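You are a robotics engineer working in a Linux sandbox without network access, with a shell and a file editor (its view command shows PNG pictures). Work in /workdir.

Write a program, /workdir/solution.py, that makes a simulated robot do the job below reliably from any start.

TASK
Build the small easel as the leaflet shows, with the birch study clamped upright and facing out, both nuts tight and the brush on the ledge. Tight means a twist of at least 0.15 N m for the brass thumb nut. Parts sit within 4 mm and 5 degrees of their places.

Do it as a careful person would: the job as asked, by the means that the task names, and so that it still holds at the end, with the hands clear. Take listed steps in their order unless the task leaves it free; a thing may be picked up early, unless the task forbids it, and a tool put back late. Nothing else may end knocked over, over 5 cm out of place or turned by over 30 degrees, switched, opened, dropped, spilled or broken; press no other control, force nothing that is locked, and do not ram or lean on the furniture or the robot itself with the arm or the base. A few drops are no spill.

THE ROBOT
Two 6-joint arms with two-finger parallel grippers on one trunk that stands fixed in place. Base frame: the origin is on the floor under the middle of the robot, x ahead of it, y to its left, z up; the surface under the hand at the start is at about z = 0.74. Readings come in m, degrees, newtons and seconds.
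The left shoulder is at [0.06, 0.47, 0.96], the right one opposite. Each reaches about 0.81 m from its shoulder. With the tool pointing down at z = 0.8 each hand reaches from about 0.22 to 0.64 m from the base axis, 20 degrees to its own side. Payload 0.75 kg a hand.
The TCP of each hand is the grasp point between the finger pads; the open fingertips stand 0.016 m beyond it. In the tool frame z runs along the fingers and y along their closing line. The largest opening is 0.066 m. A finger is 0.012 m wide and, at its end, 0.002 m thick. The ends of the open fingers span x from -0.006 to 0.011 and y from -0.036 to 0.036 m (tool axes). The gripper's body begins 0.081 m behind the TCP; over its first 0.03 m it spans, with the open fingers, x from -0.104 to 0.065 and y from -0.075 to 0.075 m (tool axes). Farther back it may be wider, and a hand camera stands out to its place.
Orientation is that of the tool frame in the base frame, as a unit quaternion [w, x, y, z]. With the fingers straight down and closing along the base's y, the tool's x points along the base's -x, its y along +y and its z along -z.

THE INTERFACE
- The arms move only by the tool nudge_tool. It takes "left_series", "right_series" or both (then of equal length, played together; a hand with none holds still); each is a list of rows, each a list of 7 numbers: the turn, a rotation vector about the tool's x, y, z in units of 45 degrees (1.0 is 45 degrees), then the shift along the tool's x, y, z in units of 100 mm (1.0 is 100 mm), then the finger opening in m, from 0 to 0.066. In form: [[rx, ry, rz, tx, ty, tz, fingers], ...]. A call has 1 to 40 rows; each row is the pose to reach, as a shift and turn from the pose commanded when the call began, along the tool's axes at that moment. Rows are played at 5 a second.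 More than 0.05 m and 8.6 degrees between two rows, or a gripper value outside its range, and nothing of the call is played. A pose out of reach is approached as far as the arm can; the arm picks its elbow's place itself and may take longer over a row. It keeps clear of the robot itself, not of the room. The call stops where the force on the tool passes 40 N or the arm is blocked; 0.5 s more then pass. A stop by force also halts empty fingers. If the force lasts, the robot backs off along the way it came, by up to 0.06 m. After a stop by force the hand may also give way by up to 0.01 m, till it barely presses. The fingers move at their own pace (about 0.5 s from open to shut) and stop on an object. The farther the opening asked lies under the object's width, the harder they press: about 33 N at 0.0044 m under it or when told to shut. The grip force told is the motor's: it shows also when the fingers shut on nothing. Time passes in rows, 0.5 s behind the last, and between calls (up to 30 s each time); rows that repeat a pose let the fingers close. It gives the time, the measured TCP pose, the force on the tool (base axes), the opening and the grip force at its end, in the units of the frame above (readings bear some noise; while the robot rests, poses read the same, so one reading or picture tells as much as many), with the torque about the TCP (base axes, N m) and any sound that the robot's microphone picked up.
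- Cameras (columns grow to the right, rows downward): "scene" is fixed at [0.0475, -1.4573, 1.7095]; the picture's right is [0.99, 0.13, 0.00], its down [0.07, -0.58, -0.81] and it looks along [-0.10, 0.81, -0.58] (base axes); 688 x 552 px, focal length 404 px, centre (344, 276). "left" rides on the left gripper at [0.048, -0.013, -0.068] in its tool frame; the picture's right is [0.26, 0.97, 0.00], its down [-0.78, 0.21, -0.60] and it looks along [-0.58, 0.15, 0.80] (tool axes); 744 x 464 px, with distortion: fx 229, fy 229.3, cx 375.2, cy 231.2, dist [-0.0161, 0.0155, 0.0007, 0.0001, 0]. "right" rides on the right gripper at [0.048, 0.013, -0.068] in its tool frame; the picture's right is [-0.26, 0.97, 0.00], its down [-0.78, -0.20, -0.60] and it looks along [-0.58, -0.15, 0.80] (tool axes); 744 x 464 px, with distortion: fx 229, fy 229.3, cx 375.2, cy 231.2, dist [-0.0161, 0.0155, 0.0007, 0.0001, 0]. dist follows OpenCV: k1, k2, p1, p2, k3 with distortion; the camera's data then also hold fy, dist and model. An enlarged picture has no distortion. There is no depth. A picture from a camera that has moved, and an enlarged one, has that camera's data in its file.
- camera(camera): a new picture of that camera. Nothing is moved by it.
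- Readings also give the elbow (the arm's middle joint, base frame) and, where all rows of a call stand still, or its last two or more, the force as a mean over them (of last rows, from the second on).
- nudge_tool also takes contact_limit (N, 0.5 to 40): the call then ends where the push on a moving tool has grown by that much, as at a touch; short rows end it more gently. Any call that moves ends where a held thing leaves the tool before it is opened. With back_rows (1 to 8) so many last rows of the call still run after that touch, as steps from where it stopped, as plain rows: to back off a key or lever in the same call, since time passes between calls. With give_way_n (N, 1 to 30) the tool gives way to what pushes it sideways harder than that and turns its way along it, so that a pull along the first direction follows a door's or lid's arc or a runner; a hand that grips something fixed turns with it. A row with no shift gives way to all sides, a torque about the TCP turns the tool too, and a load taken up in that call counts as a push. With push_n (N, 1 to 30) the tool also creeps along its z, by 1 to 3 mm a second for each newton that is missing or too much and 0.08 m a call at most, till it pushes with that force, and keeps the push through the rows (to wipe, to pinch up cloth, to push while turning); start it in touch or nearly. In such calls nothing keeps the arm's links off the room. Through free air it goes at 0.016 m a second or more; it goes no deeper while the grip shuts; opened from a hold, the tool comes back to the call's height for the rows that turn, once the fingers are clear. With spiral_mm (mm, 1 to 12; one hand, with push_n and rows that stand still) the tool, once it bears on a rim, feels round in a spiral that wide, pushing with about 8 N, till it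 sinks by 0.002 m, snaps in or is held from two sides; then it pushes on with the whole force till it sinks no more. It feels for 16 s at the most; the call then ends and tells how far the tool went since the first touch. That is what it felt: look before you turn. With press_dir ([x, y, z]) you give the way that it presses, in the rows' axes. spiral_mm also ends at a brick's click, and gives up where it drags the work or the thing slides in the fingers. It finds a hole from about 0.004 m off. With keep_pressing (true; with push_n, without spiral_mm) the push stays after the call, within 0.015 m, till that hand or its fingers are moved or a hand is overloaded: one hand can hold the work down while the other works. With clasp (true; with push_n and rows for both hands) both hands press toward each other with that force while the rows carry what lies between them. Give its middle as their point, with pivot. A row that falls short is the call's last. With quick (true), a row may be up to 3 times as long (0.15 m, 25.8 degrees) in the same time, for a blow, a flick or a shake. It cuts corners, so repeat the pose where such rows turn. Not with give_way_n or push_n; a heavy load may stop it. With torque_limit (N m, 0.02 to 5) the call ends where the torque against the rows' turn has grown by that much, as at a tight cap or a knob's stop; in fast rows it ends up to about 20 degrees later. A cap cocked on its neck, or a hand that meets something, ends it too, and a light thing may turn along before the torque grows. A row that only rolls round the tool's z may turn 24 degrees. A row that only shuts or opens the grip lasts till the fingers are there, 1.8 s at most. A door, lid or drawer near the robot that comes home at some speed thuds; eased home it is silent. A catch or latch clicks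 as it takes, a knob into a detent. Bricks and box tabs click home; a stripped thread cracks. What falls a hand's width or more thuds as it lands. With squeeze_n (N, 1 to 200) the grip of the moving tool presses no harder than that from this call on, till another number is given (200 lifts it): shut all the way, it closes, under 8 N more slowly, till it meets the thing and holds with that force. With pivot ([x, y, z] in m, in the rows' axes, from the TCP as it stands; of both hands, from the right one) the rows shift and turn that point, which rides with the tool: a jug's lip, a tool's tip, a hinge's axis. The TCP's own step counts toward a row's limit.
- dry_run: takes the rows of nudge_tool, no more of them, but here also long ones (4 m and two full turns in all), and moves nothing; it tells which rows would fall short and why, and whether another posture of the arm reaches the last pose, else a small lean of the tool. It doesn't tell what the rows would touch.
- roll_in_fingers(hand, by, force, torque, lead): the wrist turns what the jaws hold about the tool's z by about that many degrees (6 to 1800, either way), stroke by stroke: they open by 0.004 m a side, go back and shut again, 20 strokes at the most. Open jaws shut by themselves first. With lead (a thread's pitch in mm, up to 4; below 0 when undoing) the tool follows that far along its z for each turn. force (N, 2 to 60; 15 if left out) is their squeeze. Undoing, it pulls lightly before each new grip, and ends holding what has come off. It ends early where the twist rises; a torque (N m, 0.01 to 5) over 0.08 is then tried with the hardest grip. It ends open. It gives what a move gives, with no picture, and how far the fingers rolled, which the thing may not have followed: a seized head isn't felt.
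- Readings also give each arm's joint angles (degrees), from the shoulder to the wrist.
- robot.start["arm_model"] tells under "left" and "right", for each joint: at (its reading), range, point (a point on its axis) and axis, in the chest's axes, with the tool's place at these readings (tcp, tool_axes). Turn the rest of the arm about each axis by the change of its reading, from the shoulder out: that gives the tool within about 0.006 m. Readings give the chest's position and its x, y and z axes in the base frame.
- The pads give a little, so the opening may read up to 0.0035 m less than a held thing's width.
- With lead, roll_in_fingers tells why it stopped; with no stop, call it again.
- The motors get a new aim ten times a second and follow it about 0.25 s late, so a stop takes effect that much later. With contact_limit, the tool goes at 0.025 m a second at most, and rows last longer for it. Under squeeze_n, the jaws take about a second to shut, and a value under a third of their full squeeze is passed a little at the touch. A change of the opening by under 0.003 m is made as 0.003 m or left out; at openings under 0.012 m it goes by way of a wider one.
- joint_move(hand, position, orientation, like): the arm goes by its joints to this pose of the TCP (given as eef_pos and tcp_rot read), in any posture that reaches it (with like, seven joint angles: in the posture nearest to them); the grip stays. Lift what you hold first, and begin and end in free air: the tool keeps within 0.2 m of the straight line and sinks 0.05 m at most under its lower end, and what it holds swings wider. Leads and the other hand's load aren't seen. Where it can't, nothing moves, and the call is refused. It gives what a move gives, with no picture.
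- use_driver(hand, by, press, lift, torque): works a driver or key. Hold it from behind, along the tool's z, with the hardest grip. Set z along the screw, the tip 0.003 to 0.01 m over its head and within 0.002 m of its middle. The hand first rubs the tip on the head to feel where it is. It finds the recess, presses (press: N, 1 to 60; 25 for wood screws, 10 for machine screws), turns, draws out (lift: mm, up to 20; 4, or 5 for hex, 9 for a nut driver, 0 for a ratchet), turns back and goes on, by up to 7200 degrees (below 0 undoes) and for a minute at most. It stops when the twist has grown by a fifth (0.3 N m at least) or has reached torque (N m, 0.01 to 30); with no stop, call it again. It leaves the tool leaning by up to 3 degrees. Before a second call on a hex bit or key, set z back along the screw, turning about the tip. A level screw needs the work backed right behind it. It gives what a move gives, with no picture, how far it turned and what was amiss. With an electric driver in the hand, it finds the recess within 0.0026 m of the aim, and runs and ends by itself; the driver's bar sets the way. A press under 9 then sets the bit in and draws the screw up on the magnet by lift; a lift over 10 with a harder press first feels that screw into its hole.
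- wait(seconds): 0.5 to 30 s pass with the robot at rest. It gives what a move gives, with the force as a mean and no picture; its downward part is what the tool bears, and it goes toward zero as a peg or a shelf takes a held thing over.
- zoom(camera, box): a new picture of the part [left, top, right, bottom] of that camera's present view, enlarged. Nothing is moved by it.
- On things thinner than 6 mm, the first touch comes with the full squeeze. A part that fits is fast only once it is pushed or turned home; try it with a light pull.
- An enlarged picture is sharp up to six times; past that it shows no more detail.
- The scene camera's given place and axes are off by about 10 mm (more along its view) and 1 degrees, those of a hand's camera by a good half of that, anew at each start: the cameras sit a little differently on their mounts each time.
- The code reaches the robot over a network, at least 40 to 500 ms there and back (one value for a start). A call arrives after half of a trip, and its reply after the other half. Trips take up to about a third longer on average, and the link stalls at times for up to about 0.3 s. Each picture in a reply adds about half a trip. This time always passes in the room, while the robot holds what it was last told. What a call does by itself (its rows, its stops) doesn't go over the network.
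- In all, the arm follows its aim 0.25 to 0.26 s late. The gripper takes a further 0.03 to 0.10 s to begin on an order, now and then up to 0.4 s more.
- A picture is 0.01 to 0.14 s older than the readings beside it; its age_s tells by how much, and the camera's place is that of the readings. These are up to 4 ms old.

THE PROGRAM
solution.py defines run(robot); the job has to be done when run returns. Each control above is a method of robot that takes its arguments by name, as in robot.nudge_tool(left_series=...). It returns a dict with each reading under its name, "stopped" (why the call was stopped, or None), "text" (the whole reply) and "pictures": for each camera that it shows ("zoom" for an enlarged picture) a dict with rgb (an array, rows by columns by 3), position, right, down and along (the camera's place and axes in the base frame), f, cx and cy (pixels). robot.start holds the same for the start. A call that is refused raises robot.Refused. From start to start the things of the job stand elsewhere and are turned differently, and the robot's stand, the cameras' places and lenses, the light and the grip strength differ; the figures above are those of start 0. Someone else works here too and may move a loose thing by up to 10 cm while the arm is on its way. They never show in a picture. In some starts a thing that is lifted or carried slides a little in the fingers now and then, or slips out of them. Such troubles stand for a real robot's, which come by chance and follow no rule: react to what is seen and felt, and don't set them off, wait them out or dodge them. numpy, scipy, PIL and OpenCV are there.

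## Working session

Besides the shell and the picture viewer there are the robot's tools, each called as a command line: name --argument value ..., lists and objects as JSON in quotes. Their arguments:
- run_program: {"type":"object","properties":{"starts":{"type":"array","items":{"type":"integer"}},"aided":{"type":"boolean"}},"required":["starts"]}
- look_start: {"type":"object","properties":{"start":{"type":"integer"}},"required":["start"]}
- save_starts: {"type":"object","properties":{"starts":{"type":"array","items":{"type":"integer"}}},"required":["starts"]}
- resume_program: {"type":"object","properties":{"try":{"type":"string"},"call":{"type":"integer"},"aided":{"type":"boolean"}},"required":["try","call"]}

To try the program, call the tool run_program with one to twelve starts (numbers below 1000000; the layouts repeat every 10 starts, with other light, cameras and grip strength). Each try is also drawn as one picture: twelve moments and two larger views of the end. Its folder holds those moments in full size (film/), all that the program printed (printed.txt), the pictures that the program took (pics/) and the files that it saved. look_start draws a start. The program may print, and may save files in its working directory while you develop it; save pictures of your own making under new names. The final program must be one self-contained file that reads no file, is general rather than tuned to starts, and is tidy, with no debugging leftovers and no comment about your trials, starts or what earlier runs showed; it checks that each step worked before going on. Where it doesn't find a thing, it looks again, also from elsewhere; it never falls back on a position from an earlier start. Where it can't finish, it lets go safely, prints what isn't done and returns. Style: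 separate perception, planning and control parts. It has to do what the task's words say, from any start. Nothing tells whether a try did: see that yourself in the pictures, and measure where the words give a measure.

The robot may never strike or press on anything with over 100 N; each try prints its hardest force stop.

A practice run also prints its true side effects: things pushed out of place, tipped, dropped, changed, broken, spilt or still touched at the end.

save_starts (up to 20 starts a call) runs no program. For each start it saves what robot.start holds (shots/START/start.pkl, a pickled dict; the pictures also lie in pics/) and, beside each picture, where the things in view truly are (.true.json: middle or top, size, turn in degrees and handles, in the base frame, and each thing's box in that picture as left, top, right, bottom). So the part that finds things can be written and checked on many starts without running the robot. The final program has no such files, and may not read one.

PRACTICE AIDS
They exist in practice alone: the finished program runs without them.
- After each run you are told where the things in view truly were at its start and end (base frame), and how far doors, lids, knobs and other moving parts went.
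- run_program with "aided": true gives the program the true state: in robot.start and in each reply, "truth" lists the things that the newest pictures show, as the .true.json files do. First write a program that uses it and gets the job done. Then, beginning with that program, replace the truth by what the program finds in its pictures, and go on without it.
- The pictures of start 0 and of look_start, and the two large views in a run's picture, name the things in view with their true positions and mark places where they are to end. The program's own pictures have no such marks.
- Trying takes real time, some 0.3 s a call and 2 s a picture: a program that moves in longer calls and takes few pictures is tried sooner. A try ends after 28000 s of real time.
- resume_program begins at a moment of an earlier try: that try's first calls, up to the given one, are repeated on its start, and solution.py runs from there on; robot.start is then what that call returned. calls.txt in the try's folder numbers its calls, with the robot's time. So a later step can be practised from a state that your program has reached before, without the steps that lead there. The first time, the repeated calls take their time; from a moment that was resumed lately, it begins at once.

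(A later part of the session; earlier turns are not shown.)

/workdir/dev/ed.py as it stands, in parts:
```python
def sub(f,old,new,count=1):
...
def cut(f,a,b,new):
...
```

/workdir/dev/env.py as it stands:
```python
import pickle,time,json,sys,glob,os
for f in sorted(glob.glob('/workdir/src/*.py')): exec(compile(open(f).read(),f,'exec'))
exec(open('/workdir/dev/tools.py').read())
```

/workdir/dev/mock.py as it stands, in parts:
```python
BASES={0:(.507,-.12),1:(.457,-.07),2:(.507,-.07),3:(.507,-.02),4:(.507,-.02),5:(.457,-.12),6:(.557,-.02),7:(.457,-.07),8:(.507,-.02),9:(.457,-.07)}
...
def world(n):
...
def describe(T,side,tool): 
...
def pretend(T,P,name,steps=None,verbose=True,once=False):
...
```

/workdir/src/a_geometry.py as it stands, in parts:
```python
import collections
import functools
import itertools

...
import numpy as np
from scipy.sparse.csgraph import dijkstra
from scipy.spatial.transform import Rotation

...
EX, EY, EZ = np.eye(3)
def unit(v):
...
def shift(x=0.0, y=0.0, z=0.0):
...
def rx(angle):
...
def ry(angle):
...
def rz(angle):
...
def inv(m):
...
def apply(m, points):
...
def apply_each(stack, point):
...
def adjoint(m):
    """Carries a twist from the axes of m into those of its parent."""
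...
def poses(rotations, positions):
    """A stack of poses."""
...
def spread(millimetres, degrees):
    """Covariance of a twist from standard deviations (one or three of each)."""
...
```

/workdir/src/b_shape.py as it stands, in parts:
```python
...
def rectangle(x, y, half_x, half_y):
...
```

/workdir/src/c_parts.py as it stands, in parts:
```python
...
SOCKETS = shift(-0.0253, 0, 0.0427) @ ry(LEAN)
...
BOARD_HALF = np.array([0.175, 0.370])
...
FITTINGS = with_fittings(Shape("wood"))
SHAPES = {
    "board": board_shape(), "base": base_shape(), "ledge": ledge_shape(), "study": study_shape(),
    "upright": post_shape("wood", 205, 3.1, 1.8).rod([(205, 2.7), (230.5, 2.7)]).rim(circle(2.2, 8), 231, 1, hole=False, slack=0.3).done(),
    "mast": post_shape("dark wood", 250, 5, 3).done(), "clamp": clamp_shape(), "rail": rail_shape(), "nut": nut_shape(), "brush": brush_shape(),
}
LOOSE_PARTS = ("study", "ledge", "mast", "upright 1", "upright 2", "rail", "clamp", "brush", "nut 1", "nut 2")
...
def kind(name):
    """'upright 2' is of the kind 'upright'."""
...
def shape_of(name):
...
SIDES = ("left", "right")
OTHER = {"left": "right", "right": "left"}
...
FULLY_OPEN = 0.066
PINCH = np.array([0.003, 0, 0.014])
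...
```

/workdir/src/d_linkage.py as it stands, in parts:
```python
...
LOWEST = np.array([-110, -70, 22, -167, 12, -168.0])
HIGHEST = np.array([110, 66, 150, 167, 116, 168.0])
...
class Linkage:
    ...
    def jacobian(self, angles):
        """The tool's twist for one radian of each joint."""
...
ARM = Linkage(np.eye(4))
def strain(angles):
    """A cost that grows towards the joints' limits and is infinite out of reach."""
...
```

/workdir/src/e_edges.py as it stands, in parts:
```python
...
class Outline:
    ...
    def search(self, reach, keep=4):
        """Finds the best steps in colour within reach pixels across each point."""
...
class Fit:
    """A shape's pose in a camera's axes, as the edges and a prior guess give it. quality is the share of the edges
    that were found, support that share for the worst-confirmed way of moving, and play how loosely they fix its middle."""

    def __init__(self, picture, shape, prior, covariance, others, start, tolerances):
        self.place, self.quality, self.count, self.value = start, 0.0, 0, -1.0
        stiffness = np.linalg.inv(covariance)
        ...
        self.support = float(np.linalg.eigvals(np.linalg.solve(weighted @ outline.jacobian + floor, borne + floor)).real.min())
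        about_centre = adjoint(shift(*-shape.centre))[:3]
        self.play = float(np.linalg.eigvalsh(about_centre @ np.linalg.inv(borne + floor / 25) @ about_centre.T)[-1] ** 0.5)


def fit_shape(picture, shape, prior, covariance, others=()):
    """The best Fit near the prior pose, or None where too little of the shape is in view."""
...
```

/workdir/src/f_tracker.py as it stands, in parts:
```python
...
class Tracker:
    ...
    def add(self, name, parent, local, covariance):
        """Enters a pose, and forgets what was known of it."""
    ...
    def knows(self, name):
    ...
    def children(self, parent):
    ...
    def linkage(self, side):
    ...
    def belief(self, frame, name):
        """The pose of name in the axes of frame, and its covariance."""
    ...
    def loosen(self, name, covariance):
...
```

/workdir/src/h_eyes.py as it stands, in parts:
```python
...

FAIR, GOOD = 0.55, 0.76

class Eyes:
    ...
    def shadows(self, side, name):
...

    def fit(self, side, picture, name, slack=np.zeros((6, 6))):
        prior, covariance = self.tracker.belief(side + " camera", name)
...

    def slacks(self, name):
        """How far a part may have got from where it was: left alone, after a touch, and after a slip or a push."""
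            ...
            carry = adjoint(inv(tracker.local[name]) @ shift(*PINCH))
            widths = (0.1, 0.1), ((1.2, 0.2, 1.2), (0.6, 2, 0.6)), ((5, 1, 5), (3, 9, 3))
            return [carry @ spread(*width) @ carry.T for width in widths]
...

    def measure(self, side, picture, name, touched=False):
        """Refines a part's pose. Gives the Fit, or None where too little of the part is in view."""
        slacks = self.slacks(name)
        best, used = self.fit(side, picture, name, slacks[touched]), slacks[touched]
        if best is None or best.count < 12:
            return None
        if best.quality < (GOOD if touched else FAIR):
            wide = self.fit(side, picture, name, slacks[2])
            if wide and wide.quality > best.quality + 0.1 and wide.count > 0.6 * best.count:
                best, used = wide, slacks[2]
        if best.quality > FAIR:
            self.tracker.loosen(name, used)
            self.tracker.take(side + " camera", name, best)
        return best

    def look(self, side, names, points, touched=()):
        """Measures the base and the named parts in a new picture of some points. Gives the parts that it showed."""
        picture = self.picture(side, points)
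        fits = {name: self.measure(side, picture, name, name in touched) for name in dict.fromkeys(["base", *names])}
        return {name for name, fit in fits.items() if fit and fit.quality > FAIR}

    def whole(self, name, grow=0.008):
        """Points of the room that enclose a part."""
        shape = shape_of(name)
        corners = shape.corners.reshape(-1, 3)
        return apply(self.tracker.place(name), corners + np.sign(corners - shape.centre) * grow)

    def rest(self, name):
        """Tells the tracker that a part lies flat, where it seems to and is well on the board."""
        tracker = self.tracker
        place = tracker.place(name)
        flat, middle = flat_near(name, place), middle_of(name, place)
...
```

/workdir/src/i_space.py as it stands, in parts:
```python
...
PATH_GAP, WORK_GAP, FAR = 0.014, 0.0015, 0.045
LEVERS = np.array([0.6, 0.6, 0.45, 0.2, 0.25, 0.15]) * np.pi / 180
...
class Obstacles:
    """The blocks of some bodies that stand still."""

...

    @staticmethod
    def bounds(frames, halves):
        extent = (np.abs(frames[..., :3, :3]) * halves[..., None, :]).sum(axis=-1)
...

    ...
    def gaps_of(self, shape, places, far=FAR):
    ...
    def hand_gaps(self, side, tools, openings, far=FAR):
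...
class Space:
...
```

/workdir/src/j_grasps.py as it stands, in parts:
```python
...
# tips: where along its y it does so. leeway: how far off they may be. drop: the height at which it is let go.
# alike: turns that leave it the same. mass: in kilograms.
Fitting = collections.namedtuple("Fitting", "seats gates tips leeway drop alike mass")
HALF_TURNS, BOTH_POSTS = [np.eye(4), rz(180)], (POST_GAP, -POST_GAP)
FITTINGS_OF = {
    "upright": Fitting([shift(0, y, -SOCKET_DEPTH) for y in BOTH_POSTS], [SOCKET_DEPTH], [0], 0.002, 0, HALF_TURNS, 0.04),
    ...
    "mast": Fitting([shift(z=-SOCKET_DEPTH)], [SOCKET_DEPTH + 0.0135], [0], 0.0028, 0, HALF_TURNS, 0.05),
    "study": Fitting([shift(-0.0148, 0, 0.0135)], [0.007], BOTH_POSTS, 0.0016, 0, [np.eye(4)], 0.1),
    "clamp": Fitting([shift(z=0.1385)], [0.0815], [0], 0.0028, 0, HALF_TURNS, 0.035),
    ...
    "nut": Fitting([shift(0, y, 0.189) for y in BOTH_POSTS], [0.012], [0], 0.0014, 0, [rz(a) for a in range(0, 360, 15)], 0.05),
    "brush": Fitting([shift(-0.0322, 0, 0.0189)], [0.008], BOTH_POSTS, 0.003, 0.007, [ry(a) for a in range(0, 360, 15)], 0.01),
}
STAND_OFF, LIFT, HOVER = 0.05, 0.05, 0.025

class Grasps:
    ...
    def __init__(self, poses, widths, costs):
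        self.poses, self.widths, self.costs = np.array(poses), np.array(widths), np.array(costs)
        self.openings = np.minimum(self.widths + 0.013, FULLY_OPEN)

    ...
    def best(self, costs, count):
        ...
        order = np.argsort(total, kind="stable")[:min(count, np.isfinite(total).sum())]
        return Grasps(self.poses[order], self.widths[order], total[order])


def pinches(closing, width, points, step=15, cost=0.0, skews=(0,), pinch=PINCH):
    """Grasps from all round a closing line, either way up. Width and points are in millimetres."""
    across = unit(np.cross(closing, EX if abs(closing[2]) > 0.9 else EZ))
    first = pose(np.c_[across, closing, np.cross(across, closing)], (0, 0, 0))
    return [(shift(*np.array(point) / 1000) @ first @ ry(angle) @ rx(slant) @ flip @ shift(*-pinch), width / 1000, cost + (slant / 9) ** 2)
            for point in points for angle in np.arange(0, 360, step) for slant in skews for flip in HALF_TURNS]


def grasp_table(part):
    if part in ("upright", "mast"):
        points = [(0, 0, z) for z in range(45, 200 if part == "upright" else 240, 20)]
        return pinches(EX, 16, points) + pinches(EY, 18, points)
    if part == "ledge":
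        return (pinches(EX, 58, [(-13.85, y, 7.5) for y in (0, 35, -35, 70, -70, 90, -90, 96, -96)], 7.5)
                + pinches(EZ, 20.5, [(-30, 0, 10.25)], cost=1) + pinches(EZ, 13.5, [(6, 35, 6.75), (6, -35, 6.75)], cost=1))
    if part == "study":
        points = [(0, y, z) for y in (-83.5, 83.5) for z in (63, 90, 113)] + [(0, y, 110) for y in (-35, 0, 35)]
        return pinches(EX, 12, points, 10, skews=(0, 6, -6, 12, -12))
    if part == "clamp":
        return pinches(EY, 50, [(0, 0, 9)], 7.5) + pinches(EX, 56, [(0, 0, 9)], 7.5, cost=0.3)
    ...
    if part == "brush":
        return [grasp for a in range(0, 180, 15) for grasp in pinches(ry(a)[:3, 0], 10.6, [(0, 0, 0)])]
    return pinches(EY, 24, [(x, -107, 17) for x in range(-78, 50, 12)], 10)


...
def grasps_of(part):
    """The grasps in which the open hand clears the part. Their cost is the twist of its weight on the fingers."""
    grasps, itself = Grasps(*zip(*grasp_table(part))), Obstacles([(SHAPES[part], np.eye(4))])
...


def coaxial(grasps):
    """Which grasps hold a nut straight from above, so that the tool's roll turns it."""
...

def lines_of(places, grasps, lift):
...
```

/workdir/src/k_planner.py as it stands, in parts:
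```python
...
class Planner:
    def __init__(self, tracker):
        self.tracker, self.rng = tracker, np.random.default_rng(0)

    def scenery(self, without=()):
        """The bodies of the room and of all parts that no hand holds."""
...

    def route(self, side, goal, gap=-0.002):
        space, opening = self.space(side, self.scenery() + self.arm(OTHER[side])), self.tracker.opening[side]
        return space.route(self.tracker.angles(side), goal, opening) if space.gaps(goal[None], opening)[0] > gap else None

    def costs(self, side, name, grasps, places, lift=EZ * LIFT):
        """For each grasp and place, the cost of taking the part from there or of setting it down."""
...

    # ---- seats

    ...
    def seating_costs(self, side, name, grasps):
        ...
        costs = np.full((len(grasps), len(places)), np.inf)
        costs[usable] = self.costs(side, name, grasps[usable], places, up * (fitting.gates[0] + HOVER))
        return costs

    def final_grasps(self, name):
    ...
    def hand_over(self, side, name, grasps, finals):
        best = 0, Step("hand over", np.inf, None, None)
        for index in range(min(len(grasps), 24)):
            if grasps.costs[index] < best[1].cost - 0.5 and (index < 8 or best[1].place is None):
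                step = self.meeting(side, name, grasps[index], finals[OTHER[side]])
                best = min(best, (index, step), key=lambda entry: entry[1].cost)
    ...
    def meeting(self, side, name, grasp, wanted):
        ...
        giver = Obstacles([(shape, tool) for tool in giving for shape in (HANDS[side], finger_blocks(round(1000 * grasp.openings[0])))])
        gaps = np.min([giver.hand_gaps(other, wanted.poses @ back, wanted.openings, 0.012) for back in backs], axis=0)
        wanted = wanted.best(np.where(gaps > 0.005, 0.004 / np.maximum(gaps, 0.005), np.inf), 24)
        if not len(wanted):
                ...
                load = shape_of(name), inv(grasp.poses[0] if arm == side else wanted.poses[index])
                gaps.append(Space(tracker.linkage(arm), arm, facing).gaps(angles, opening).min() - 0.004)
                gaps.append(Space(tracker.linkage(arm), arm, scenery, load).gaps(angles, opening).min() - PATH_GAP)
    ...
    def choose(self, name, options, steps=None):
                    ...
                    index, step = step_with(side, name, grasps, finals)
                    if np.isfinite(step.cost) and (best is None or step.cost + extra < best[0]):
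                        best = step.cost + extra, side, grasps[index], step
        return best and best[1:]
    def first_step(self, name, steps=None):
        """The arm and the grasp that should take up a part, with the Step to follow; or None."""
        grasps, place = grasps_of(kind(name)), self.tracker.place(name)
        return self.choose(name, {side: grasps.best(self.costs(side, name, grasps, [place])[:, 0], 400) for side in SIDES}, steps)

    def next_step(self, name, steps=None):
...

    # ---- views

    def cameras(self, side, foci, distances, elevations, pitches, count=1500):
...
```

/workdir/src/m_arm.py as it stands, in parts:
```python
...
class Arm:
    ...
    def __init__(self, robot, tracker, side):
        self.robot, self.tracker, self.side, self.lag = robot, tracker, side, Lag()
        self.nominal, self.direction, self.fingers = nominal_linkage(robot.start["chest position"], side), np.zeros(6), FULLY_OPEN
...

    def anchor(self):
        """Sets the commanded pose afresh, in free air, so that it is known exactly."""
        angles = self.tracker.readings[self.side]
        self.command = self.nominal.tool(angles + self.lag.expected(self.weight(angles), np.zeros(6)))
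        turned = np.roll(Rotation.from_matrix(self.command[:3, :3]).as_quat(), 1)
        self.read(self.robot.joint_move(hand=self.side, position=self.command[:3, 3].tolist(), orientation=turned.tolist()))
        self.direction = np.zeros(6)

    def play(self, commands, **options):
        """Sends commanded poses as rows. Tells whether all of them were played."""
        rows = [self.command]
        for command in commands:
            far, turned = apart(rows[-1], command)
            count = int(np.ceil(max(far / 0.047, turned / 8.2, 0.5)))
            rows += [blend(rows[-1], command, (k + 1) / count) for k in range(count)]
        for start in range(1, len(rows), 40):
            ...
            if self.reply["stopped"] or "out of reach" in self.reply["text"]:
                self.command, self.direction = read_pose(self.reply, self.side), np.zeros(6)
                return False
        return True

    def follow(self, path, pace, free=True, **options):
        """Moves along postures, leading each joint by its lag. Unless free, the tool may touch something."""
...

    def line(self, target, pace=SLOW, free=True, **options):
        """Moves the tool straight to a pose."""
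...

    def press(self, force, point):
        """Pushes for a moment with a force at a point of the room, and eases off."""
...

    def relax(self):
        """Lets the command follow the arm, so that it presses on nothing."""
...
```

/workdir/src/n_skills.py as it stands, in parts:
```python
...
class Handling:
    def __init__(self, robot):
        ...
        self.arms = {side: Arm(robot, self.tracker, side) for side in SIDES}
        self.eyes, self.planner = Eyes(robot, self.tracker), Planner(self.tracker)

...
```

```bash
cd /workdir; cat src/p_*.py | head -40; ls runs | tail -12; cat runs/018_start4*/printed.txt | tail; ls runs/018_start4*/ | head -20; ls start0 start0/pics
```

```text
# ============================================================================
# THE JOB
# ============================================================================


class Job(Handling):
    def seat(self, side, name, step):
        seating = Seating(self, name, step.place)
        seating.run()
        self.let_go(side)
        self.tracker.add(name, "base", seating.seat, shape_of(name).spread(1.5, 1.2))
        for watcher in SIDES:
            self.sight(watcher, name)

    def advance(self, name):
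        """Takes one step with a part towards its seat."""
        self.find(["base", name])
        held = self.tracker.parent[name] in SIDES
        plan = self.planner.next_step(name) if held else self.planner.first_step(name)
        if not plan:
            raise Trouble(f"there is no way to handle the {name}")
        side, grasp, step = plan
        if held:
            {"seat": self.seat, "hand over": self.hand_over, "lay": self.lay}[step.action](side, name, step)
        else:
            self.pick_up(side, name, grasp)

    def recover(self):
        for side in SIDES:
            name = self.tracker.held(side)
            if name and self.tracker.opening[side] < 0.004:
                self.tracker.forget(name)

    def fit(self, name):
        for _ in range(12):
            if self.tracker.parent.get(name) == "base":
                return
            try:
                self.advance(name)
            except Trouble as trouble:
013_start0
013_start7
014_start0
014_start7
015_start0
015_start6
016_start1
016_start3
017_start1
018_start4
018_start5
018_start8
Trouble: the rail has moved
Trouble: the rail has moved
Trouble: the rail has moved
Trouble: the rail has moved
Trouble: the rail has moved
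Trouble: the rail has moved
Trouble: the rail has moved
Trouble: the rail has moved
Not done: the rail is not fitted
calls 385 clock 648.2 real 793 cpu 69
calls.txt
ck0000.pkl
ck0031.pkl
ck0040.pkl
ck0067.pkl
ck0077.pkl
ck0093.pkl
ck0112.pkl
ck0121.pkl
ck0135.pkl
ck0168.pkl
ck0179.pkl
ck0200.pkl
ck0209.pkl
ck0216.pkl
ck0231.pkl
ck0248.pkl
ck0258.pkl
ck0272.pkl
ck0297.pkl
start0:
pics

start0/pics:
000_left.json
000_left.png
000_right.json
000_right.png
000_scene.json
000_scene.png
```

View /workdir/start0/pics/000_scene.png

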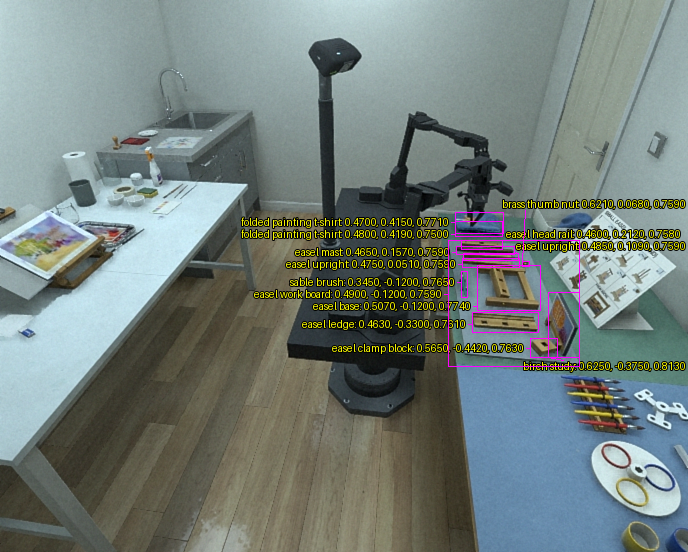

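```bash
cd /workdir; cp -r src backup/src_2; cat dev/ed.py; cat > /tmp/p1.py <<'EOF'
exec(open('/workdir/dev/ed.py').read())
# ---------------- arm
cut('m_','    def anchor(self):','    def play(self',
'''    def anchor(self):
        """Sets the commanded pose afresh, to where the arm bears on nothing, so that it is known exactly."""
        angles, self.direction = self.tracker.readings[self.side], np.zeros(6)
        self.command = self.nominal.tool(angles + self.lag.expected(self.weight(angles), self.direction))
        turned = np.roll(Rotation.from_matrix(self.command[:3, :3]).as_quat(), 1)
        with contextlib.suppress(self.robot.Refused):
            self.read(self.robot.joint_move(hand=self.side, position=self.command[:3, 3].tolist(), orientation=turned.tolist(),
                                            like=list(self.reply[self.side + "_joint angles"])))

    def resume(self):
        """The robot has changed the commands of both arms by itself."""
        self.anchor()
        self.partner.anchor()

''')
sub('m_','''                self.command, self.direction = read_pose(self.reply, self.side), np.zeros(6)
                return False''','''                self.resume()
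                return False''')
sub('m_','''self.robot, self.tracker, self.side, self.lag = robot, tracker, side, Lag()''','''self.robot, self.tracker, self.side, self.lag, self.partner = robot, tracker, side, Lag(), None''')
cut('m_','    def follow(self','    def line(self',
'''    def give(self, angles, force):
        """By how much the joints give way when the tool pushes with a force (room axes)."""
        return (force @ ARM.tool(angles)[:3, :3]) @ ARM.jacobian(angles)[:3] / STIFFNESS

    def follow(self, path, pace, free=True, force=np.zeros(3), **options):
        """Moves along postures, leading each joint by its lag. Unless free, the tool may touch something or push with a force."""
        start = mark = self.tracker.readings[self.side]
        aims = []
        for wanted in paced(path - self.tracker.offsets[self.side], pace):
            moving = np.abs(wanted - mark) > 0.02
            self.direction, mark = np.where(moving, np.sign(wanted - mark), self.direction), np.where(moving, wanted, mark)
            aims.append(wanted + self.lag.expected(self.weight(wanted), self.direction) + self.give(wanted, force))
        done = self.play(self.nominal.tool(np.array(aims)), **options)
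        if done and free:
            self.lag.learn(self.weight(wanted), self.direction, aims[-1] - self.tracker.readings[self.side], wanted - start)
        return done

''')
cut('m_','    def press(self','    def relax(self','')
sub('a_','import collections\n','import collections\nimport contextlib\n')
sub('n_','''        self.eyes, self.planner = Eyes''','''        for side in SIDES:
            self.arms[side].partner = self.arms[OTHER[side]]
        self.eyes, self.planner = Eyes''')
# ---------------- routes
cut('i_','    def route(self','    @staticmethod\n    def search',
'''    def route(self, start, goal, opening, rng):
        """Closely spaced postures from start to goal with their gaps, or None."""
        ends = np.array([start, goal])
        end_gaps = self.gaps(ends, opening)

        def leg(a, b):
            path = np.linspace(a, b, 2 + int(np.abs(b - a) @ LEVERS / 0.014))
            needed = (end_gaps - 0.0015 + 0.09 * (np.abs(path[:, None] - ends) @ LEVERS)).min(axis=1)
            gaps = self.gaps(path, opening)
            return (path, gaps) if np.all(gaps > np.minimum(needed, PATH_GAP)) else None

        legs = [leg(start, goal)]
        for width in (0.6, 1, 1.5, 2.2):
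            if all(legs):
                break
            nodes = start + (goal - start) * np.clip(rng.uniform(-0.4, 1.4, (170, 1)), 0, 1)
            nodes += rng.normal((0, -8, 0, 0, 0, 0), (10, 12, 14, 20, 18, 20), (170, 6)) * width * rng.uniform(0.2, 1, (170, 1))
            nodes = np.vstack([np.clip(nodes, LOWEST, HIGHEST), self.retreats(ends, rng)])
            legs = self.search(np.vstack([ends, nodes[self.gaps(nodes, opening) > PATH_GAP + 0.004]]), leg)
        return tuple(np.concatenate(part) for part in zip(*legs)) if all(legs) else None

    def retreats(self, ends, rng, count=50):
        """Postures in which the tool has risen or drawn back from one of the ends, without turning."""
        tools = self.linkage.tool(ends)[rng.integers(0, 2, count)]
        rise, back, length = rng.uniform((0, 0, 0.03), (1, 1, 0.14), (count, 3)).T[..., None]
        tools[:, :3, 3] += unit(rng.normal(0, 0.4, (count, 3)) + rise * EZ - back * tools[:, :3, 2]) * length
        angles = self.linkage.solve(tools)
        return angles[np.isfinite(angles).all(axis=1)]

''')
sub('k_','space.route(self.tracker.angles(side), goal, opening) if','space.route(self.tracker.angles(side), goal, opening, self.rng) if')
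# ---------------- fits
sub('e_','''    that were found, support that share for the worst-confirmed way of moving, and play how loosely they fix its middle."""''','''    that were found, and support that share for the way of moving that they confirm least."""''')
sub('e_','''        about_centre = adjoint(shift(*-shape.centre))[:3]
        self.play = float(np.linalg.eigvalsh(about_centre @ np.linalg.inv(borne + floor / 25) @ about_centre.T)[-1] ** 0.5)
''','')
sub('e_','self.place, self.quality, self.count, self.value = start, 0.0, 0, -1.0','self.place, self.quality, self.support, self.count, self.value = start, 0.0, 0.0, 0, -1.0')
cut('h_','    def fit(self, side','    def slacks',
'''    def fit(self, side, picture, name, slack, move=np.eye(4)):
        prior, covariance = self.tracker.belief(side + " camera", name)
        return fit_shape(picture, shape_of(name), prior @ move, covariance + slack, self.shadows(side, name))

    def slips(self, name):
        """Long ways that a held part may have slid along the fingers or swung round them, in its own axes."""
        pinch = inv(self.tracker.local[name]) @ shift(*PINCH)
        length = np.eye(3)[shape_of(name).size.argmax()]
        swings = [pinch @ ry(sign * angle) @ inv(pinch) for angle in (18, 36, 54, 72) for sign in (1, -1)]
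        return swings + [shift(*sign * way * length) for way in (0.015, 0.03, 0.045) for sign in (1, -1)]

''')
cut('h_','    def measure(self','    def whole(self',
'''    def measure(self, side, picture, name, touched=False):
        """Refines a part's pose, and tells whether the picture confirmed it. None where too little of the part is in view."""
        def worth(fit):
            return fit.quality - 0.3 * (touched and name != "base" and fit.support < SUPPORTED)

        slacks = self.slacks(name)
        best, used = self.fit(side, picture, name, slacks[touched]), slacks[touched]
        if best is None or best.count < 12:
            return None
        tries = [(np.eye(4), 0)] if worth(best) < (GOOD if touched else FAIR) else []
        if touched and self.tracker.parent[name] in SIDES:
            tries += [(move, GOOD) for move in self.slips(name)]
        count = best.count
        for move, least in tries:
            if not least or worth(best) < FAIR + 0.05:
                wide = self.fit(side, picture, name, slacks[2], move)
                if wide and worth(wide) > max(worth(best) + 0.1, least) and wide.count > 0.6 * count:
                    best, used = wide, slacks[2] * (25 if least else 1)
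        sound = worth(best) > FAIR
        if sound:
            self.tracker.loosen(name, used)
            self.tracker.take(side + " camera", name, best)
        return sound

    def look(self, side, names, points, touched=()):
        """Measures the base and the named parts in a new picture of some points. Gives the parts that it showed."""
        picture = self.picture(side, points)
        names = [name for name in dict.fromkeys(["base", *names]) if self.tracker.knows(name)]
        return {name for name in names if self.measure(side, picture, name, name in touched)}

''')
sub('h_','FAIR, GOOD = 0.55, 0.76','FAIR, GOOD, SUPPORTED = 0.55, 0.76, 0.16')
sub('h_','((5, 1, 5), (3, 9, 3))','((5, 1, 5), (4, 9, 3))')
EOF
python /tmp/p1.py; sed -n 1,20p dev/t27.py; cat dev/lg.sh; cat dev/v.py
```

```text
def sub(f,old,new,count=1):
    import glob
    p=glob.glob('/workdir/src/'+f+'*.py')[0] if '/' not in f else f; s=open(p).read()
    assert old in s,(f,old[:60]); open(p,'w').write(s.replace(old,new) if count==0 else s.replace(old,new,count))
def cut(f,a,b,new):
    import glob
    p=glob.glob('/workdir/src/'+f+'*.py')[0] if '/' not in f else f; s=open(p).read()
    i=s.index(a); j=s.index(b,i+1) if b else len(s); open(p,'w').write(s[:i]+new+s[j:])
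exec(open('dev/env.py').read()); import re
run=sys.argv[1]; lo,hi=int(sys.argv[2]),int(sys.argv[3]); out={}
for l in open(glob.glob('runs/'+run+'*')[0]+'/log.txt'):
    m=re.search(r'see (\d+) (\w+) (.*)',l)
    if not m or not lo<=int(m[1])<=hi: continue
    side,pic,T=loadview(run,int(m[1])); E=offline_eyes(T,pic)
    for name in re.findall(r'(?:BAD-)?([a-z]+(?: \d)?) \d\.\d\d/',m[3]):
        if not T.knows(name): continue
        par=T.parent[name]; f=E.measure(side,pic,name,name!='base')
        if f and name!='base' and (par=='room' or par in SIDES): out.setdefault((name,'room' if par=='room' else 'own' if par==side else 'other'),[]).append('%s:%.2f/%.2f/%.1f'%(m[1],f.quality,f.support,f.play*1e3))
for k,v in out.items(): print(k,' '.join(v))
#!/bin/bash
# lg.sh run from to [pattern to drop]
awk -v a=$2 -v b=$3 '$1>=a && $1<=b' /workdir/runs/$1*/log.txt | grep -v "CHECKP\|> find\|${4:-xxxx}" | sed 's/ \+/ /g; s/ \[\[.*//' | cut -d' ' -f2,4- | cut -c1-${W:-170}
"""v.py run n1 n2 ... -> pics/m.png"""
import sys,glob,cv2,numpy as np
d=glob.glob('/workdir/runs/'+sys.argv[1]+'*')[0]; fs=[]
for a in sys.argv[2:]:
    if '-' in a: lo,hi=map(int,a.split('-')); fs+=[f for f in sorted(glob.glob(d+'/v*.jpg')) if lo<=int(f[-8:-4])<=hi]
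    else: fs.append(d+'/v%04d.jpg'%int(a))
ims=[cv2.resize(cv2.imread(f),(744,464)) for f in fs]; n=1 if len(ims)==1 else 2 if len(ims)<=6 else 3 if len(ims)<=12 else 4
while len(ims)%n: ims.append(ims[0]*0)
W=np.vstack([np.hstack(ims[k:k+n]) for k in range(0,len(ims),n)]); s=min(1,1750/W.shape[1])
cv2.imwrite('/workdir/pics/m.png',cv2.resize(W,None,fx=s,fy=s,interpolation=cv2.INTER_AREA)); print(len(fs))
```

```bash
cd /workdir; cat > /tmp/p2.py <<'EOF'
exec(open('/workdir/dev/ed.py').read())
sub('h_','fit.quality - 0.3 * (touched','fit.quality - 0.35 * (touched')
# ---------------- grasps
sub('j_','''# alike: turns that leave it the same. mass: in kilograms.''','''# alike: moves from the seat that will do as well. mass: in kilograms.''')
sub('j_','''BOTH_POSTS, 0.0016, 0, [np.eye(4)], 0.1),''','''(0.06, -0.02), 0.0016, 0, ALONG_GROOVE, 0.16),''')
sub('j_','''FITTINGS_OF = {''','''ALONG_GROOVE = [shift(y=y) for y in (0, -0.04, -0.05, -0.06, -0.07)]
FITTINGS_OF = {''')
sub('j_','''BOTH_POSTS, 0.003, 0.007,''','''BOTH_POSTS, 0.003, 0.009,''')
sub('j_','''STAND_OFF, LIFT, HOVER = 0.05, 0.05, 0.025''','''STAND_OFF, LIFT, HOVER = 0.05, 0.055, 0.025
FROM_THE_FRONT = ("study", "brush")''')
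sub('j_','''        self.openings = np.minimum(self.widths + 0.013, FULLY_OPEN)''','''        self.openings = np.minimum(self.widths + np.where(self.widths < 0.011, 0.008, 0.013), FULLY_OPEN)''')
sub('j_','''        return Grasps(self.poses[order], self.widths[order], total[order])
''','''        return Grasps(self.poses[order], self.widths[order], total[order])

    def varied(self, count):
        """The indices of the first few that differ clearly from one another."""
        points, free, chosen = apply_each(self.poses, PINCH), np.ones(len(self), bool), []
        while free.any() and len(chosen) < count:
            chosen.append(free.argmax())
            alike = np.einsum("nij,ij->nj", self.poses[:, :3, 1:3], self.poses[chosen[-1], :3, 1:3]).min(axis=1) > 0.8
            free &= ~alike | (np.linalg.norm(points - points[chosen[-1]], axis=1) > 0.015)
        return chosen

    def twists(self, part, places):
        """For each grasp and place, the torque in N m with which the part's weight tries to swing it between the fingers."""
        levers = np.cross(self.poses[:, :3, 1], SHAPES[part].centre - apply_each(self.poses, PINCH))
        return np.abs(levers @ places[:, 2, :3].T) * 9.8 * FITTINGS_OF[part].mass
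''')
cut('j_','    if part == "study":','    if part == "clamp":','''    if part == "study":
        points = [(0, -83.5, z) for z in (45, 63, 90)] + [(0, y, z) for y in (0, -15, -30, -45) for z in (70, 95, 112)]
        return pinches(EX, 12, points, 10, skews=(0, 5, -5, 10, -10))
''')
sub('j_','''pinches(ry(a)[:3, 0], 10.6, [(0, 0, 0)])]''','''pinches(ry(a)[:3, 0], 10.6, [(0, y, 0) for y in (0, 14, -14)])]''')
sub('j_','''    return pinches(EY, 24, [(x, -107, 17) for x in range(-78, 50, 12)], 10)''','''    return [(tool, width, 8 * abs(x) / 1000 + tool[2, 2] ** 2)
            for x in range(-72, 50, 12) for tool, width, _ in pinches(EY, 24, [(x, -107, 13), (x, 107, 13)], 10)]''')
cut('j_','    """The grasps in which the open hand','def coaxial','''    """The grasps in which the open hand clears the part. Those near its middle are the cheapest."""
    grasps, itself = Grasps(*zip(*grasp_table(part))), Obstacles([(SHAPES[part], np.eye(4))])
    gaps = [itself.hand_gaps(side, grasps.poses @ shift(z=-back), grasps.openings, 0.003) for side, back in zip(SIDES, (0, 0.025))]
    twists = np.linalg.norm(grasps.twists(part, np.array([np.eye(4), rx(90), ry(90)])), axis=1) if part in FITTINGS_OF else 0
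    return grasps.best(np.where(np.min(gaps, axis=0) > 0.001, twists / 0.1, np.inf), len(grasps))


''')
# ---------------- planner
sub('k_','''        self.tracker, self.rng = tracker, np.random.default_rng(0)
''','''        self.tracker, self.rng = tracker, np.random.default_rng(0)
        self.setbacks = collections.Counter()
''')
cut('k_','    def costs(self','    # ---- seats','''    def costs(self, side, name, grasps, places, lift=EZ * LIFT, without=()):
        """For each grasp and place, the cost of taking the part from there or of setting it down."""
        if not len(grasps) or not len(places):
            return np.full((len(grasps), max(1, len(places))), np.inf)
        lines = lines_of(np.array(places), grasps, lift)
        space = Space(self.tracker.linkage(side), side, self.scenery((name, *without)))
        cost = space.cost_along(lines.reshape(-1, *lines.shape[2:]), np.repeat(grasps.openings, len(places)))
        return cost.reshape(len(grasps), len(places)) + ((grasps.twists(kind(name), np.array(places)) / 0.08) ** 2 if lift.any() else 0)

''')
sub('k_','''(fitting.gates[0] + HOVER))
        return costs
''','''(fitting.gates[0] + HOVER))
        return costs + 10 * np.abs(np.array(fitting.alike)[:, 1, 3])
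''')
cut('k_','        for index in range(min(len(grasps), 24)):','                step = self.meeting','''        for rank, index in enumerate(grasps.varied(30)):
            if grasps.costs[index] < best[1].cost - 0.5 and (rank < 14 or best[1].place is None):
''')
sub('k_','''wanted.openings, 0.012) for back in backs], axis=0)
        wanted = wanted.best(np.where(gaps > 0.005, 0.004 / np.maximum(gaps, 0.005), np.inf), 24)''','''wanted.openings, 0.025) for back in backs], axis=0)
        wanted = wanted.best(np.where(gaps > 0.008, 0.01 / np.maximum(gaps, 0.008) - 0.3, np.inf), 24)''')
sub('k_','facing).gaps(angles, opening).min() - 0.004)','facing).gaps(angles, opening).min() - 0.007)')
sub('k_','''                    if np.isfinite(step.cost) and (best is None or step.cost + extra < best[0]):
                        best = step.cost + extra, side, grasps[index], step''','''                    cost = step.cost + extra + 1.2 * self.setbacks[step.action]
                    if cost < (best[0] if best else np.inf):
                        best = cost, side, grasps[index], step''')
sub('k_','''        grasps, place = grasps_of(kind(name)), self.tracker.place(name)
        return self.choose(name, {side: grasps.best(self.costs(side, name, grasps, [place])[:, 0], 400) for side in SIDES}, steps)''',
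'''        grasps, place = grasps_of(kind(name)), self.tracker.place(name)
        whim = self.rng.uniform(0, self.setbacks["pick up"], len(grasps))
        return self.choose(name, {side: grasps.best(self.costs(side, name, grasps, [place])[:, 0] + whim, 400) for side in SIDES}, steps)''')
sub('k_','''    # ---- views
''','''    # ---- dragging

    def nut_costs(self, bases):
        """For each pose of the base, the strain of the arm that can best turn both nuts from above."""
        tools = np.array([[SOCKETS @ seat @ shift(z=height) @ rz(roll) @ ry(180) for seat in FITTINGS_OF["nut"].seats
                           for height in (0.02, 0.07)] for roll in (0, 180)])
        strains = [strain(self.tracker.linkage(side).solve(bases[:, None, None] @ tools)) for side in SIDES]
        return np.min(strains, axis=(0, 2)).max(axis=1)

    def lane(self, home, goal_costs):
        """Poses along which the easel can be dragged over the board to the best goal. All have the heading of home."""
        tracker, step = self.tracker, 0.006
        cells = np.stack(np.meshgrid(np.arange(-22, 6), np.arange(-44, 45)), axis=-1).reshape(-1, 2)
        places = home @ poses(np.tile(np.eye(3), (len(cells), 1, 1)), np.c_[cells * step, np.zeros(len(cells))])
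        pads = np.array([apply_each(inv(tracker.place("board")) @ places, np.r_[pad, 0]) for pad in rectangle(0, 0, 0.07, 0.116)])
        inside = (BOARD_HALF - np.abs(pads[..., :2])).min(axis=(0, 2))
        loose = [(shape_of(name), tracker.place(name)) for name in tracker.children("room") if name not in ("base", "board")]
        gaps = Obstacles(loose + [(FITTINGS, tracker.place("board"))]).gaps_of(SHAPES["base"], places)
        prices = 1 + (0.015 / np.maximum(np.minimum(gaps, inside), 0.001)) ** 2
        pairs = cKDTree(cells).query_pairs(2.3, output_type="ndarray")
        lengths = np.linalg.norm(np.diff(cells[pairs], axis=1)[:, 0], axis=1) * step * prices[pairs].mean(axis=1)
        start = np.linalg.norm(places[:, :3, 3] - tracker.place("base")[:3, 3], axis=1).argmin()
        ways, before = dijkstra(coo_matrix((lengths, pairs.T), (len(cells),) * 2), False, start, return_predecessors=True)
        costs = ways + goal_costs(places) + 0.1 * prices
        chain = [costs.argmin()]
        while chain[-1] != start:
            chain.append(before[chain[-1]])
        return places[chain[::-1]] if np.isfinite(costs.min()) else None

    def grasp_along(self, name, places):
        """The arm and the grasp that can best keep hold of a part from where it is through some poses; or None."""
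        every, riders, options = grasps_of(kind(name)), self.tracker.children(name), []
        for side in SIDES:
            whim = self.rng.uniform(0, self.setbacks["drag"], len(every))
            grasps = every.best(self.costs(side, name, every, [self.tracker.place(name)], np.zeros(3))[:, 0] + whim, 200)
            options.append((side, grasps.best(self.costs(side, name, grasps, places, np.zeros(3), riders).max(axis=1), 1)))
        return min((option for option in options if len(option[1])), key=lambda option: option[1].costs[0], default=None)

    # ---- views
''')
sub('a_','from scipy.sparse.csgraph import dijkstra\n','from scipy.sparse import coo_matrix\nfrom scipy.sparse.csgraph import dijkstra\nfrom scipy.spatial import cKDTree\n')
EOF
python /tmp/p2.py; cat > dev/t28.py <<'EOF'
exec(open('dev/env.py').read()); exec(open('dev/mock.py').read()); np.set_printoptions(precision=3)
for n in map(int,sys.argv[1]):
    T=world(n); P=Planner(T); print('layout',n,BASES[n],[k for k in LOOSE_PARTS if not T.knows(k)])
    for name in ('upright 1','upright 2','ledge','mast','study','clamp','rail','brush'):
        if not T.knows(name): continue
        if name in sys.argv[2].split(','):
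            pretend(T,P,name)
            if name=='study':
                r=P.grasp_along(name,P.seats(name)[:1]); print('   slide',T.local[name][1,3].round(3),r and (r[0],r[1].costs,apply(r[1].poses[0],PINCH)*1e3,describe(T,r[0],T.place(name)@r[1].poses[0])))
        if name=='brush': break
        T.add(name,'base',inv(T.place('base'))@P.seats(name)[0],spread(.1,.1))
        if name=='rail' and 'drag' in sys.argv[2]:
            t=time.time(); home=T.place('base'); L=P.lane(home,lambda p:2*P.nut_costs(p))
            print('  lane',(L[::4,:2,3]-home[:2,3]).ravel(),L[-1,:2,3]-home[:2,3],P.nut_costs(L[-1:]),'%.1fs'%(time.time()-t))
            print('   nut q',[T.linkage('right').solve(L[-1]@SOCKETS@s@shift(z=h)@ry(180)).round() for s in FITTINGS_OF['nut'].seats[:1] for h in (.02,.07)])
            r=P.grasp_along('base',L[::-4]); print('   grasp',r and (r[0],r[1].costs,apply(r[1].poses[0],PINCH)*1e3,describe(T,r[0],home@r[1].poses[0]),describe(T,r[0],L[-1]@r[1].poses[0])),'%.1fs'%(time.time()-t))
EOF
python dev/t28.py 01356 study,rail,brush,drag
```

```text
layout 0 (0.507, -0.12) []
  study: right picks at [  0. -30.  70.] az 90 pitch 70 q [ -1  52  52  21  77 -95]
      seat cost 1.9 az 117 pitch 67 q [ 21  33  77  24  74 -74] [ 0.482 -0.19   0.871] 0.7s
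      NO ROUTE
   slide -0.07 None
  rail: left picks at [ 0.  25.   7.5] az -1 pitch 90 q [-34  37  93   0  50 -33]
      hand over cost 1.4 az -78 pitch 47 q [-64  30  65 -14  43   8] [ 0.314 -0.14   1.024] 1.2s
         to [  0.  -25.    7.5]
      seat cost 0.0 az 90 pitch 0 q [14 39 90 99 79 62] [ 0.516 -0.12   0.972] 0.2s
  lane [ 0.     0.    -0.024 -0.048 -0.024 -0.09  -0.024 -0.138 -0.024 -0.168 -0.042 -0.21  -0.078 -0.228] [-0.102 -0.234] [0.122] 0.0s
   nut q [array([25., 16., 81.,  5., 93., 25.]), array([ 25.,  17.,  69.,   5., 103.,  25.])]
   grasp None 0.1s
  brush: right picks at [0. 0. 0.] az -90 pitch 90 q [ 51  35  94   0  50 -39]
      lay cost 1.0 az 101 pitch 90 q [ 58  57  53   0  70 136] [0.364 0.01  0.756] 2.1s
  brush: right picks at [ 0. 14.  0.] az 101 pitch 90 q [ 57  56  56   0  69 -44]
      lay cost 1.5 az 70 pitch 90 q [ 57  57  53   0  70 -13] [0.371 0.015 0.756] 1.8s
  brush: left picks at [  0. -14.   0.] az 70 pitch 90 q [-55  52  64   0  65  56]
      lay cost 1.3 az 109 pitch 90 q [-58  54  60   0  67  13] [ 0.361 -0.008  0.756] 1.8s
  brush: left picks at [  0. -14.   0.] az 109 pitch 90 q [-58  54  60   0  67  13]
      lay cost 1.7 az -88 pitch 90 q [ -55   51   66    0   63 -146] [0.37  0.043 0.756] 1.9s
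  brush: left picks at [0. 0. 0.] az -88 pitch 90 q [-54  49  69   0  62  34]
      lay cost 1.3 az -86 pitch 90 q [-58  48  70   0  61  29] [0.342 0.029 0.756] 1.9s
  brush: right picks at [  0. -14.   0.] az -86 pitch 90 q [ 60  55  57   0  68 146]
      lay cost 1.6 az -68 pitch 90 q [ 57  59  49   0  72 126] [0.362 0.029 0.756] 1.8s
layout 1 (0.457, -0.07) ['nut 2']
  study: right picks at [  0. -30.  70.] az 90 pitch 50 q [-3 45 75 43 70 68]
      seat cost 1.9 az 103 pitch 49 q [22 26 98 49 60 89] [ 0.432 -0.14   0.871] 0.4s
   slide -0.07 None
  rail: left picks at [ 0.  25.   7.5] az -6 pitch 90 q [-33  23 121   0  36 -27]
      hand over cost 1.4 az -93 pitch 44 q [-57  20  93 -46  36  78] [ 0.284 -0.065  0.969] 1.4s
         to [  0.  -25.    7.5]
      seat cost 0.0 az 92 pitch 10 q [  22   30   96   94   68 -114] [ 0.466 -0.07   0.972] 0.1s
  lane [ 0.     0.    -0.024 -0.048 -0.024 -0.084 -0.024 -0.114 -0.024 -0.144 -0.024 -0.174 -0.048 -0.216 -0.096 -0.228] [-0.096 -0.228] [0.062] 0.0s
   nut q [array([34., 14., 84.,  6., 91., 34.]), array([ 34.,  15.,  73.,   6., 101.,  34.])]
   grasp None 0.1s
  brush: right picks at [0. 0. 0.] az -90 pitch 90 q [ 59  36  92   0  51 149]
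      lay cost 1.2 az -76 pitch 90 q [ 64  60  48   0  73 140] [0.314 0.05  0.756] 1.9s
  brush: left picks at [0. 0. 0.] az -76 pitch 90 q [-59  43  82   0  56  17]
      lay cost 1.9 az 52 pitch 90 q [ -53   39   90    0   52 -106] [0.338 0.09  0.756] 1.9s
  brush: left picks at [0. 0. 0.] az 52 pitch 90 q [ -53   39   90    0   52 -106]
      lay cost 1.4 az -61 pitch 90 q [-58  44  79   0  57   3] [0.322 0.045 0.756] 2.4s
  brush: left picks at [ 0. 14.  0.] az -61 pitch 90 q [-58  42  83   0  55   3]
      lay cost 1.3 az -73 pitch 90 q [-61  56  55   0  69  12] [ 0.335 -0.03   0.756] 1.9s
  brush: right picks at [0. 0. 0.] az -73 pitch 90 q [ 58  47  73   0  60 -49]
      lay cost 1.2 az 105 pitch 90 q [ 61  52  64   0  65 136] [0.322 0.008 0.756] 1.8s
  brush: right picks at [ 0. 14.  0.] az 105 pitch 75 q [ 56  44  81  16  46 120]
      lay cost 2.2 az 91 pitch 75 q [ 65  51  66   9  49 149] [0.288 0.088 0.756] 1.9s
layout 3 (0.507, -0.02) []
  study: right picks at [  0. -30.  70.] az 90 pitch 60 q [  6  54  51  31  74 -92]
      seat cost 1.9 az 108 pitch 58 q [ 28  39  69  34  69 -70] [ 0.482 -0.09   0.871] 0.4s
      NO ROUTE
   slide -0.07 None
  rail: left picks at [ 0.  25.   7.5] az -1 pitch 90 q [-23  30 106   0  44 -22]
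      hand over cost 1.4 az -93 pitch 44 q [-57  20  93 -46  36  78] [ 0.284 -0.065  0.969] 0.7s
         to [  0.  -25.    7.5]
      seat cost 0.0 az 92 pitch 10 q [  25   41   75   91   65 -104] [ 0.516 -0.02   0.972] 0.2s
  lane [ 0.     0.    -0.024 -0.048 -0.024 -0.09  -0.024 -0.138 -0.024 -0.168 -0.042 -0.21  -0.078 -0.228] [-0.108 -0.24 ] [0.343] 0.0s
   nut q [array([36., 25., 67.,  6., 97., 36.]), array([ 35.,  28.,  54.,   7., 108.,  36.])]
   grasp None 0.1s
  brush: right picks at [0. 0. 0.] az -90 pitch 90 q [ 58  49  67   0  64 -32]
      lay cost 3.8 az 98 pitch 90 q [ 35  31 104   0  44 117] [ 0.4   -0.229  0.756] 2.0s
  brush: right picks at [  0. -14.   0.] az -82 pitch 75 q [ 44  38  94 -14  58 -46]
      lay cost 2.7 az 96 pitch 75 q [ 56  63  43  11  63 136] [0.374 0.089 0.756] 2.3s
  brush: left picks at [0. 0. 0.] az -84 pitch 75 q [ -46   37   96  -15   36 -131]
      lay cost 2.5 az -96 pitch 75 q [ -55   61   48  -11   61 -135] [ 0.384 -0.058  0.756] 2.1s
  brush: left picks at [ 0. 14.  0.] az -96 pitch 75 q [-54  59  51 -11  59  46]
      lay cost 3.8 az -89 pitch 75 q [-57  66  36  -9  65  35] [ 0.384 -0.09   0.756] 1.9s
  brush: right picks at [ 0. 14.  0.] az -89 pitch 90 q [ 51  45  76   0  58 -40]
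      lay cost 2.3 az 89 pitch 90 q [ 56  62  44   0  75 147] [0.386 0.027 0.756] 1.8s
  brush: left picks at [0. 0. 0.] az 89 pitch 90 q [ -53   52   62    0   65 -142]
      lay cost 4.2 az 17 pitch 90 q [-33  48  71   0  61 -49] [0.498 0.186 0.756] 2.0s
layout 5 (0.457, -0.12) []
  study: right picks at [  0. -30.  70.] az 90 pitch 50 q [-8 46 73 42 73 65]
      seat cost 1.9 az 103 pitch 49 q [ 15  23 102  48  63  83] [ 0.432 -0.19   0.871] 0.4s
   slide -0.07 None
  rail: left picks at [ 0.  25.   7.5] az 178 pitch 90 q [-31  47  73   0  60 -29]
      hand over cost 1.4 az -93 pitch 44 q [ -57   20   94  -47   35 -100] [ 0.284 -0.065  0.969] 1.8s
         to [  0.  -25.    7.5]
      seat cost 0.0 az 92 pitch 10 q [  16   28  100   91   73 -116] [ 0.466 -0.12   0.972] 0.1s
  lane [ 0.     0.    -0.018 -0.036 -0.024 -0.078 -0.024 -0.108 -0.024 -0.138 -0.024 -0.168 -0.042 -0.21  -0.084 -0.228] [-0.096 -0.228] [0.029] 0.1s
   nut q [array([29.,  9., 91.,  5., 90., 28.]), array([28., 10., 80.,  5., 99., 28.])]
   grasp ('right', array([1.726]), array([  36., -107.,   13.]), 'az 180 pitch 70 q [26 57 54  8 87 24]', 'az 180 pitch 70 q [  2  32 105   1  63   2]') 0.1s
  brush: right picks at [0. 0. 0.] az -90 pitch 90 q [ 56  31 102   0  46 -34]
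      lay cost 0.8 az 101 pitch 90 q [ 62  51  64   0  64 141] [0.314 0.01  0.756] 2.0s
  brush: left picks at [0. 0. 0.] az 101 pitch 90 q [-61  48  71   0  61  17]
      lay cost 1.2 az 87 pitch 90 q [-62  46  75   0  59  31] [0.305 0.018 0.756] 2.0s
  brush: left picks at [0. 0. 0.] az 87 pitch 90 q [-62  46  75   0  59  31]
      lay cost 1.2 az 109 pitch 90 q [-62  51  65   0  64   9] [ 0.311 -0.008  0.756] 1.9s
  brush: left picks at [0. 0. 0.] az 109 pitch 90 q [-62  51  65   0  64   9]
      lay cost 1.2 az -116 pitch 90 q [ -59   47   74    0   60 -123] [0.325 0.024 0.756] 1.9s
  brush: right picks at [  0. -14.   0.] az -116 pitch 90 q [62 53 62  0 65 -2]
      lay cost 1.2 az -94 pitch 90 q [ 65  50  68   0  63 -21] [0.289 0.025 0.756] 2.1s
  brush: right picks at [  0. -14.   0.] az -94 pitch 90 q [ 65  50  68   0  63 -21]
      lay cost 1.3 az -68 pitch 90 q [ 62  53  60   0  66 -50] [0.312 0.029 0.756] 1.8s
layout 6 (0.557, -0.02) []
  study: right picks at [  0. -30. 112.] az 77 pitch 39 q [   1   58   45   53   71 -100]
      seat cost 3.6 az 86 pitch 41 q [ 23  37  73  53  57 -82] [ 0.532 -0.08   0.871] 0.5s
      NO ROUTE
   slide -0.06 None
  rail: left picks at [  0.  -25.    7.5] az 177 pitch 90 q [-14  44  79   0  57 -11]
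      hand over cost 1.4 az -68 pitch 51 q [-56  15  73  -9  53  48] [ 0.348 -0.038  1.087] 0.3s
         to [ 0.  25.   7.5]
      seat cost 0.0 az 92 pitch 10 q [ 23  51  57  86  67 -94] [ 0.566 -0.02   0.972] 0.1s
  lane [ 0.     0.    -0.024 -0.048 -0.024 -0.09  -0.024 -0.138 -0.024 -0.168 -0.042 -0.21  -0.078 -0.228 -0.114 -0.246] [-0.12  -0.252] [0.868] 0.0s
   nut q [array([ 32.,  31.,  57.,   6., 101.,  33.]), array([ 31.,  36.,  40.,   6., 114.,  33.])]
   grasp None 0.1s
  brush: right picks at [0. 0. 0.] az -90 pitch 90 q [ 53  54  57   0  69 143]
      lay cost 3.9 az -81 pitch 90 q [ 31  32 103   0  45 112] [ 0.42  -0.246  0.756] 2.1s
  brush: right picks at [0. 0. 0.] az -81 pitch 90 q [ 31  32 103   0  45 112]
      lay cost 4.2 az -92 pitch 90 q [ 22  47  74   0  60 114] [ 0.54  -0.27   0.756] 1.3s
  brush: right picks at [0. 0. 0.] az -92 pitch 90 q [ 22  47  74   0  60 114]
      lay cost 4.2 az -80 pitch 90 q [ 30  28 110   0  41 110] [ 0.399 -0.266  0.756] 1.3s
  brush: right picks at [0. 0. 0.] az -80 pitch 90 q [ 31  29 110   0  42 -69]
      lay cost 4.2 az 152 pitch 90 q [31 48 72  0 61 60] [ 0.507 -0.198  0.756] 1.3s
  brush: right picks at [ 0. 14.  0.] az 152 pitch 75 q [  26   56   57   12   77 -130]
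      lay cost 3.1 az 100 pitch 75 q [ 49  63  43  13  65 -55] [0.43  0.036 0.756] 1.3s
      NO ROUTE
  brush: left picks at [  0. -14.   0.] az 100 pitch 90 q [-49  55  56   0  68  31]
      lay cost 4.3 az 29 pitch 90 q [-36  51  65   0  64 115] [0.487 0.149 0.756] 4.9s
```

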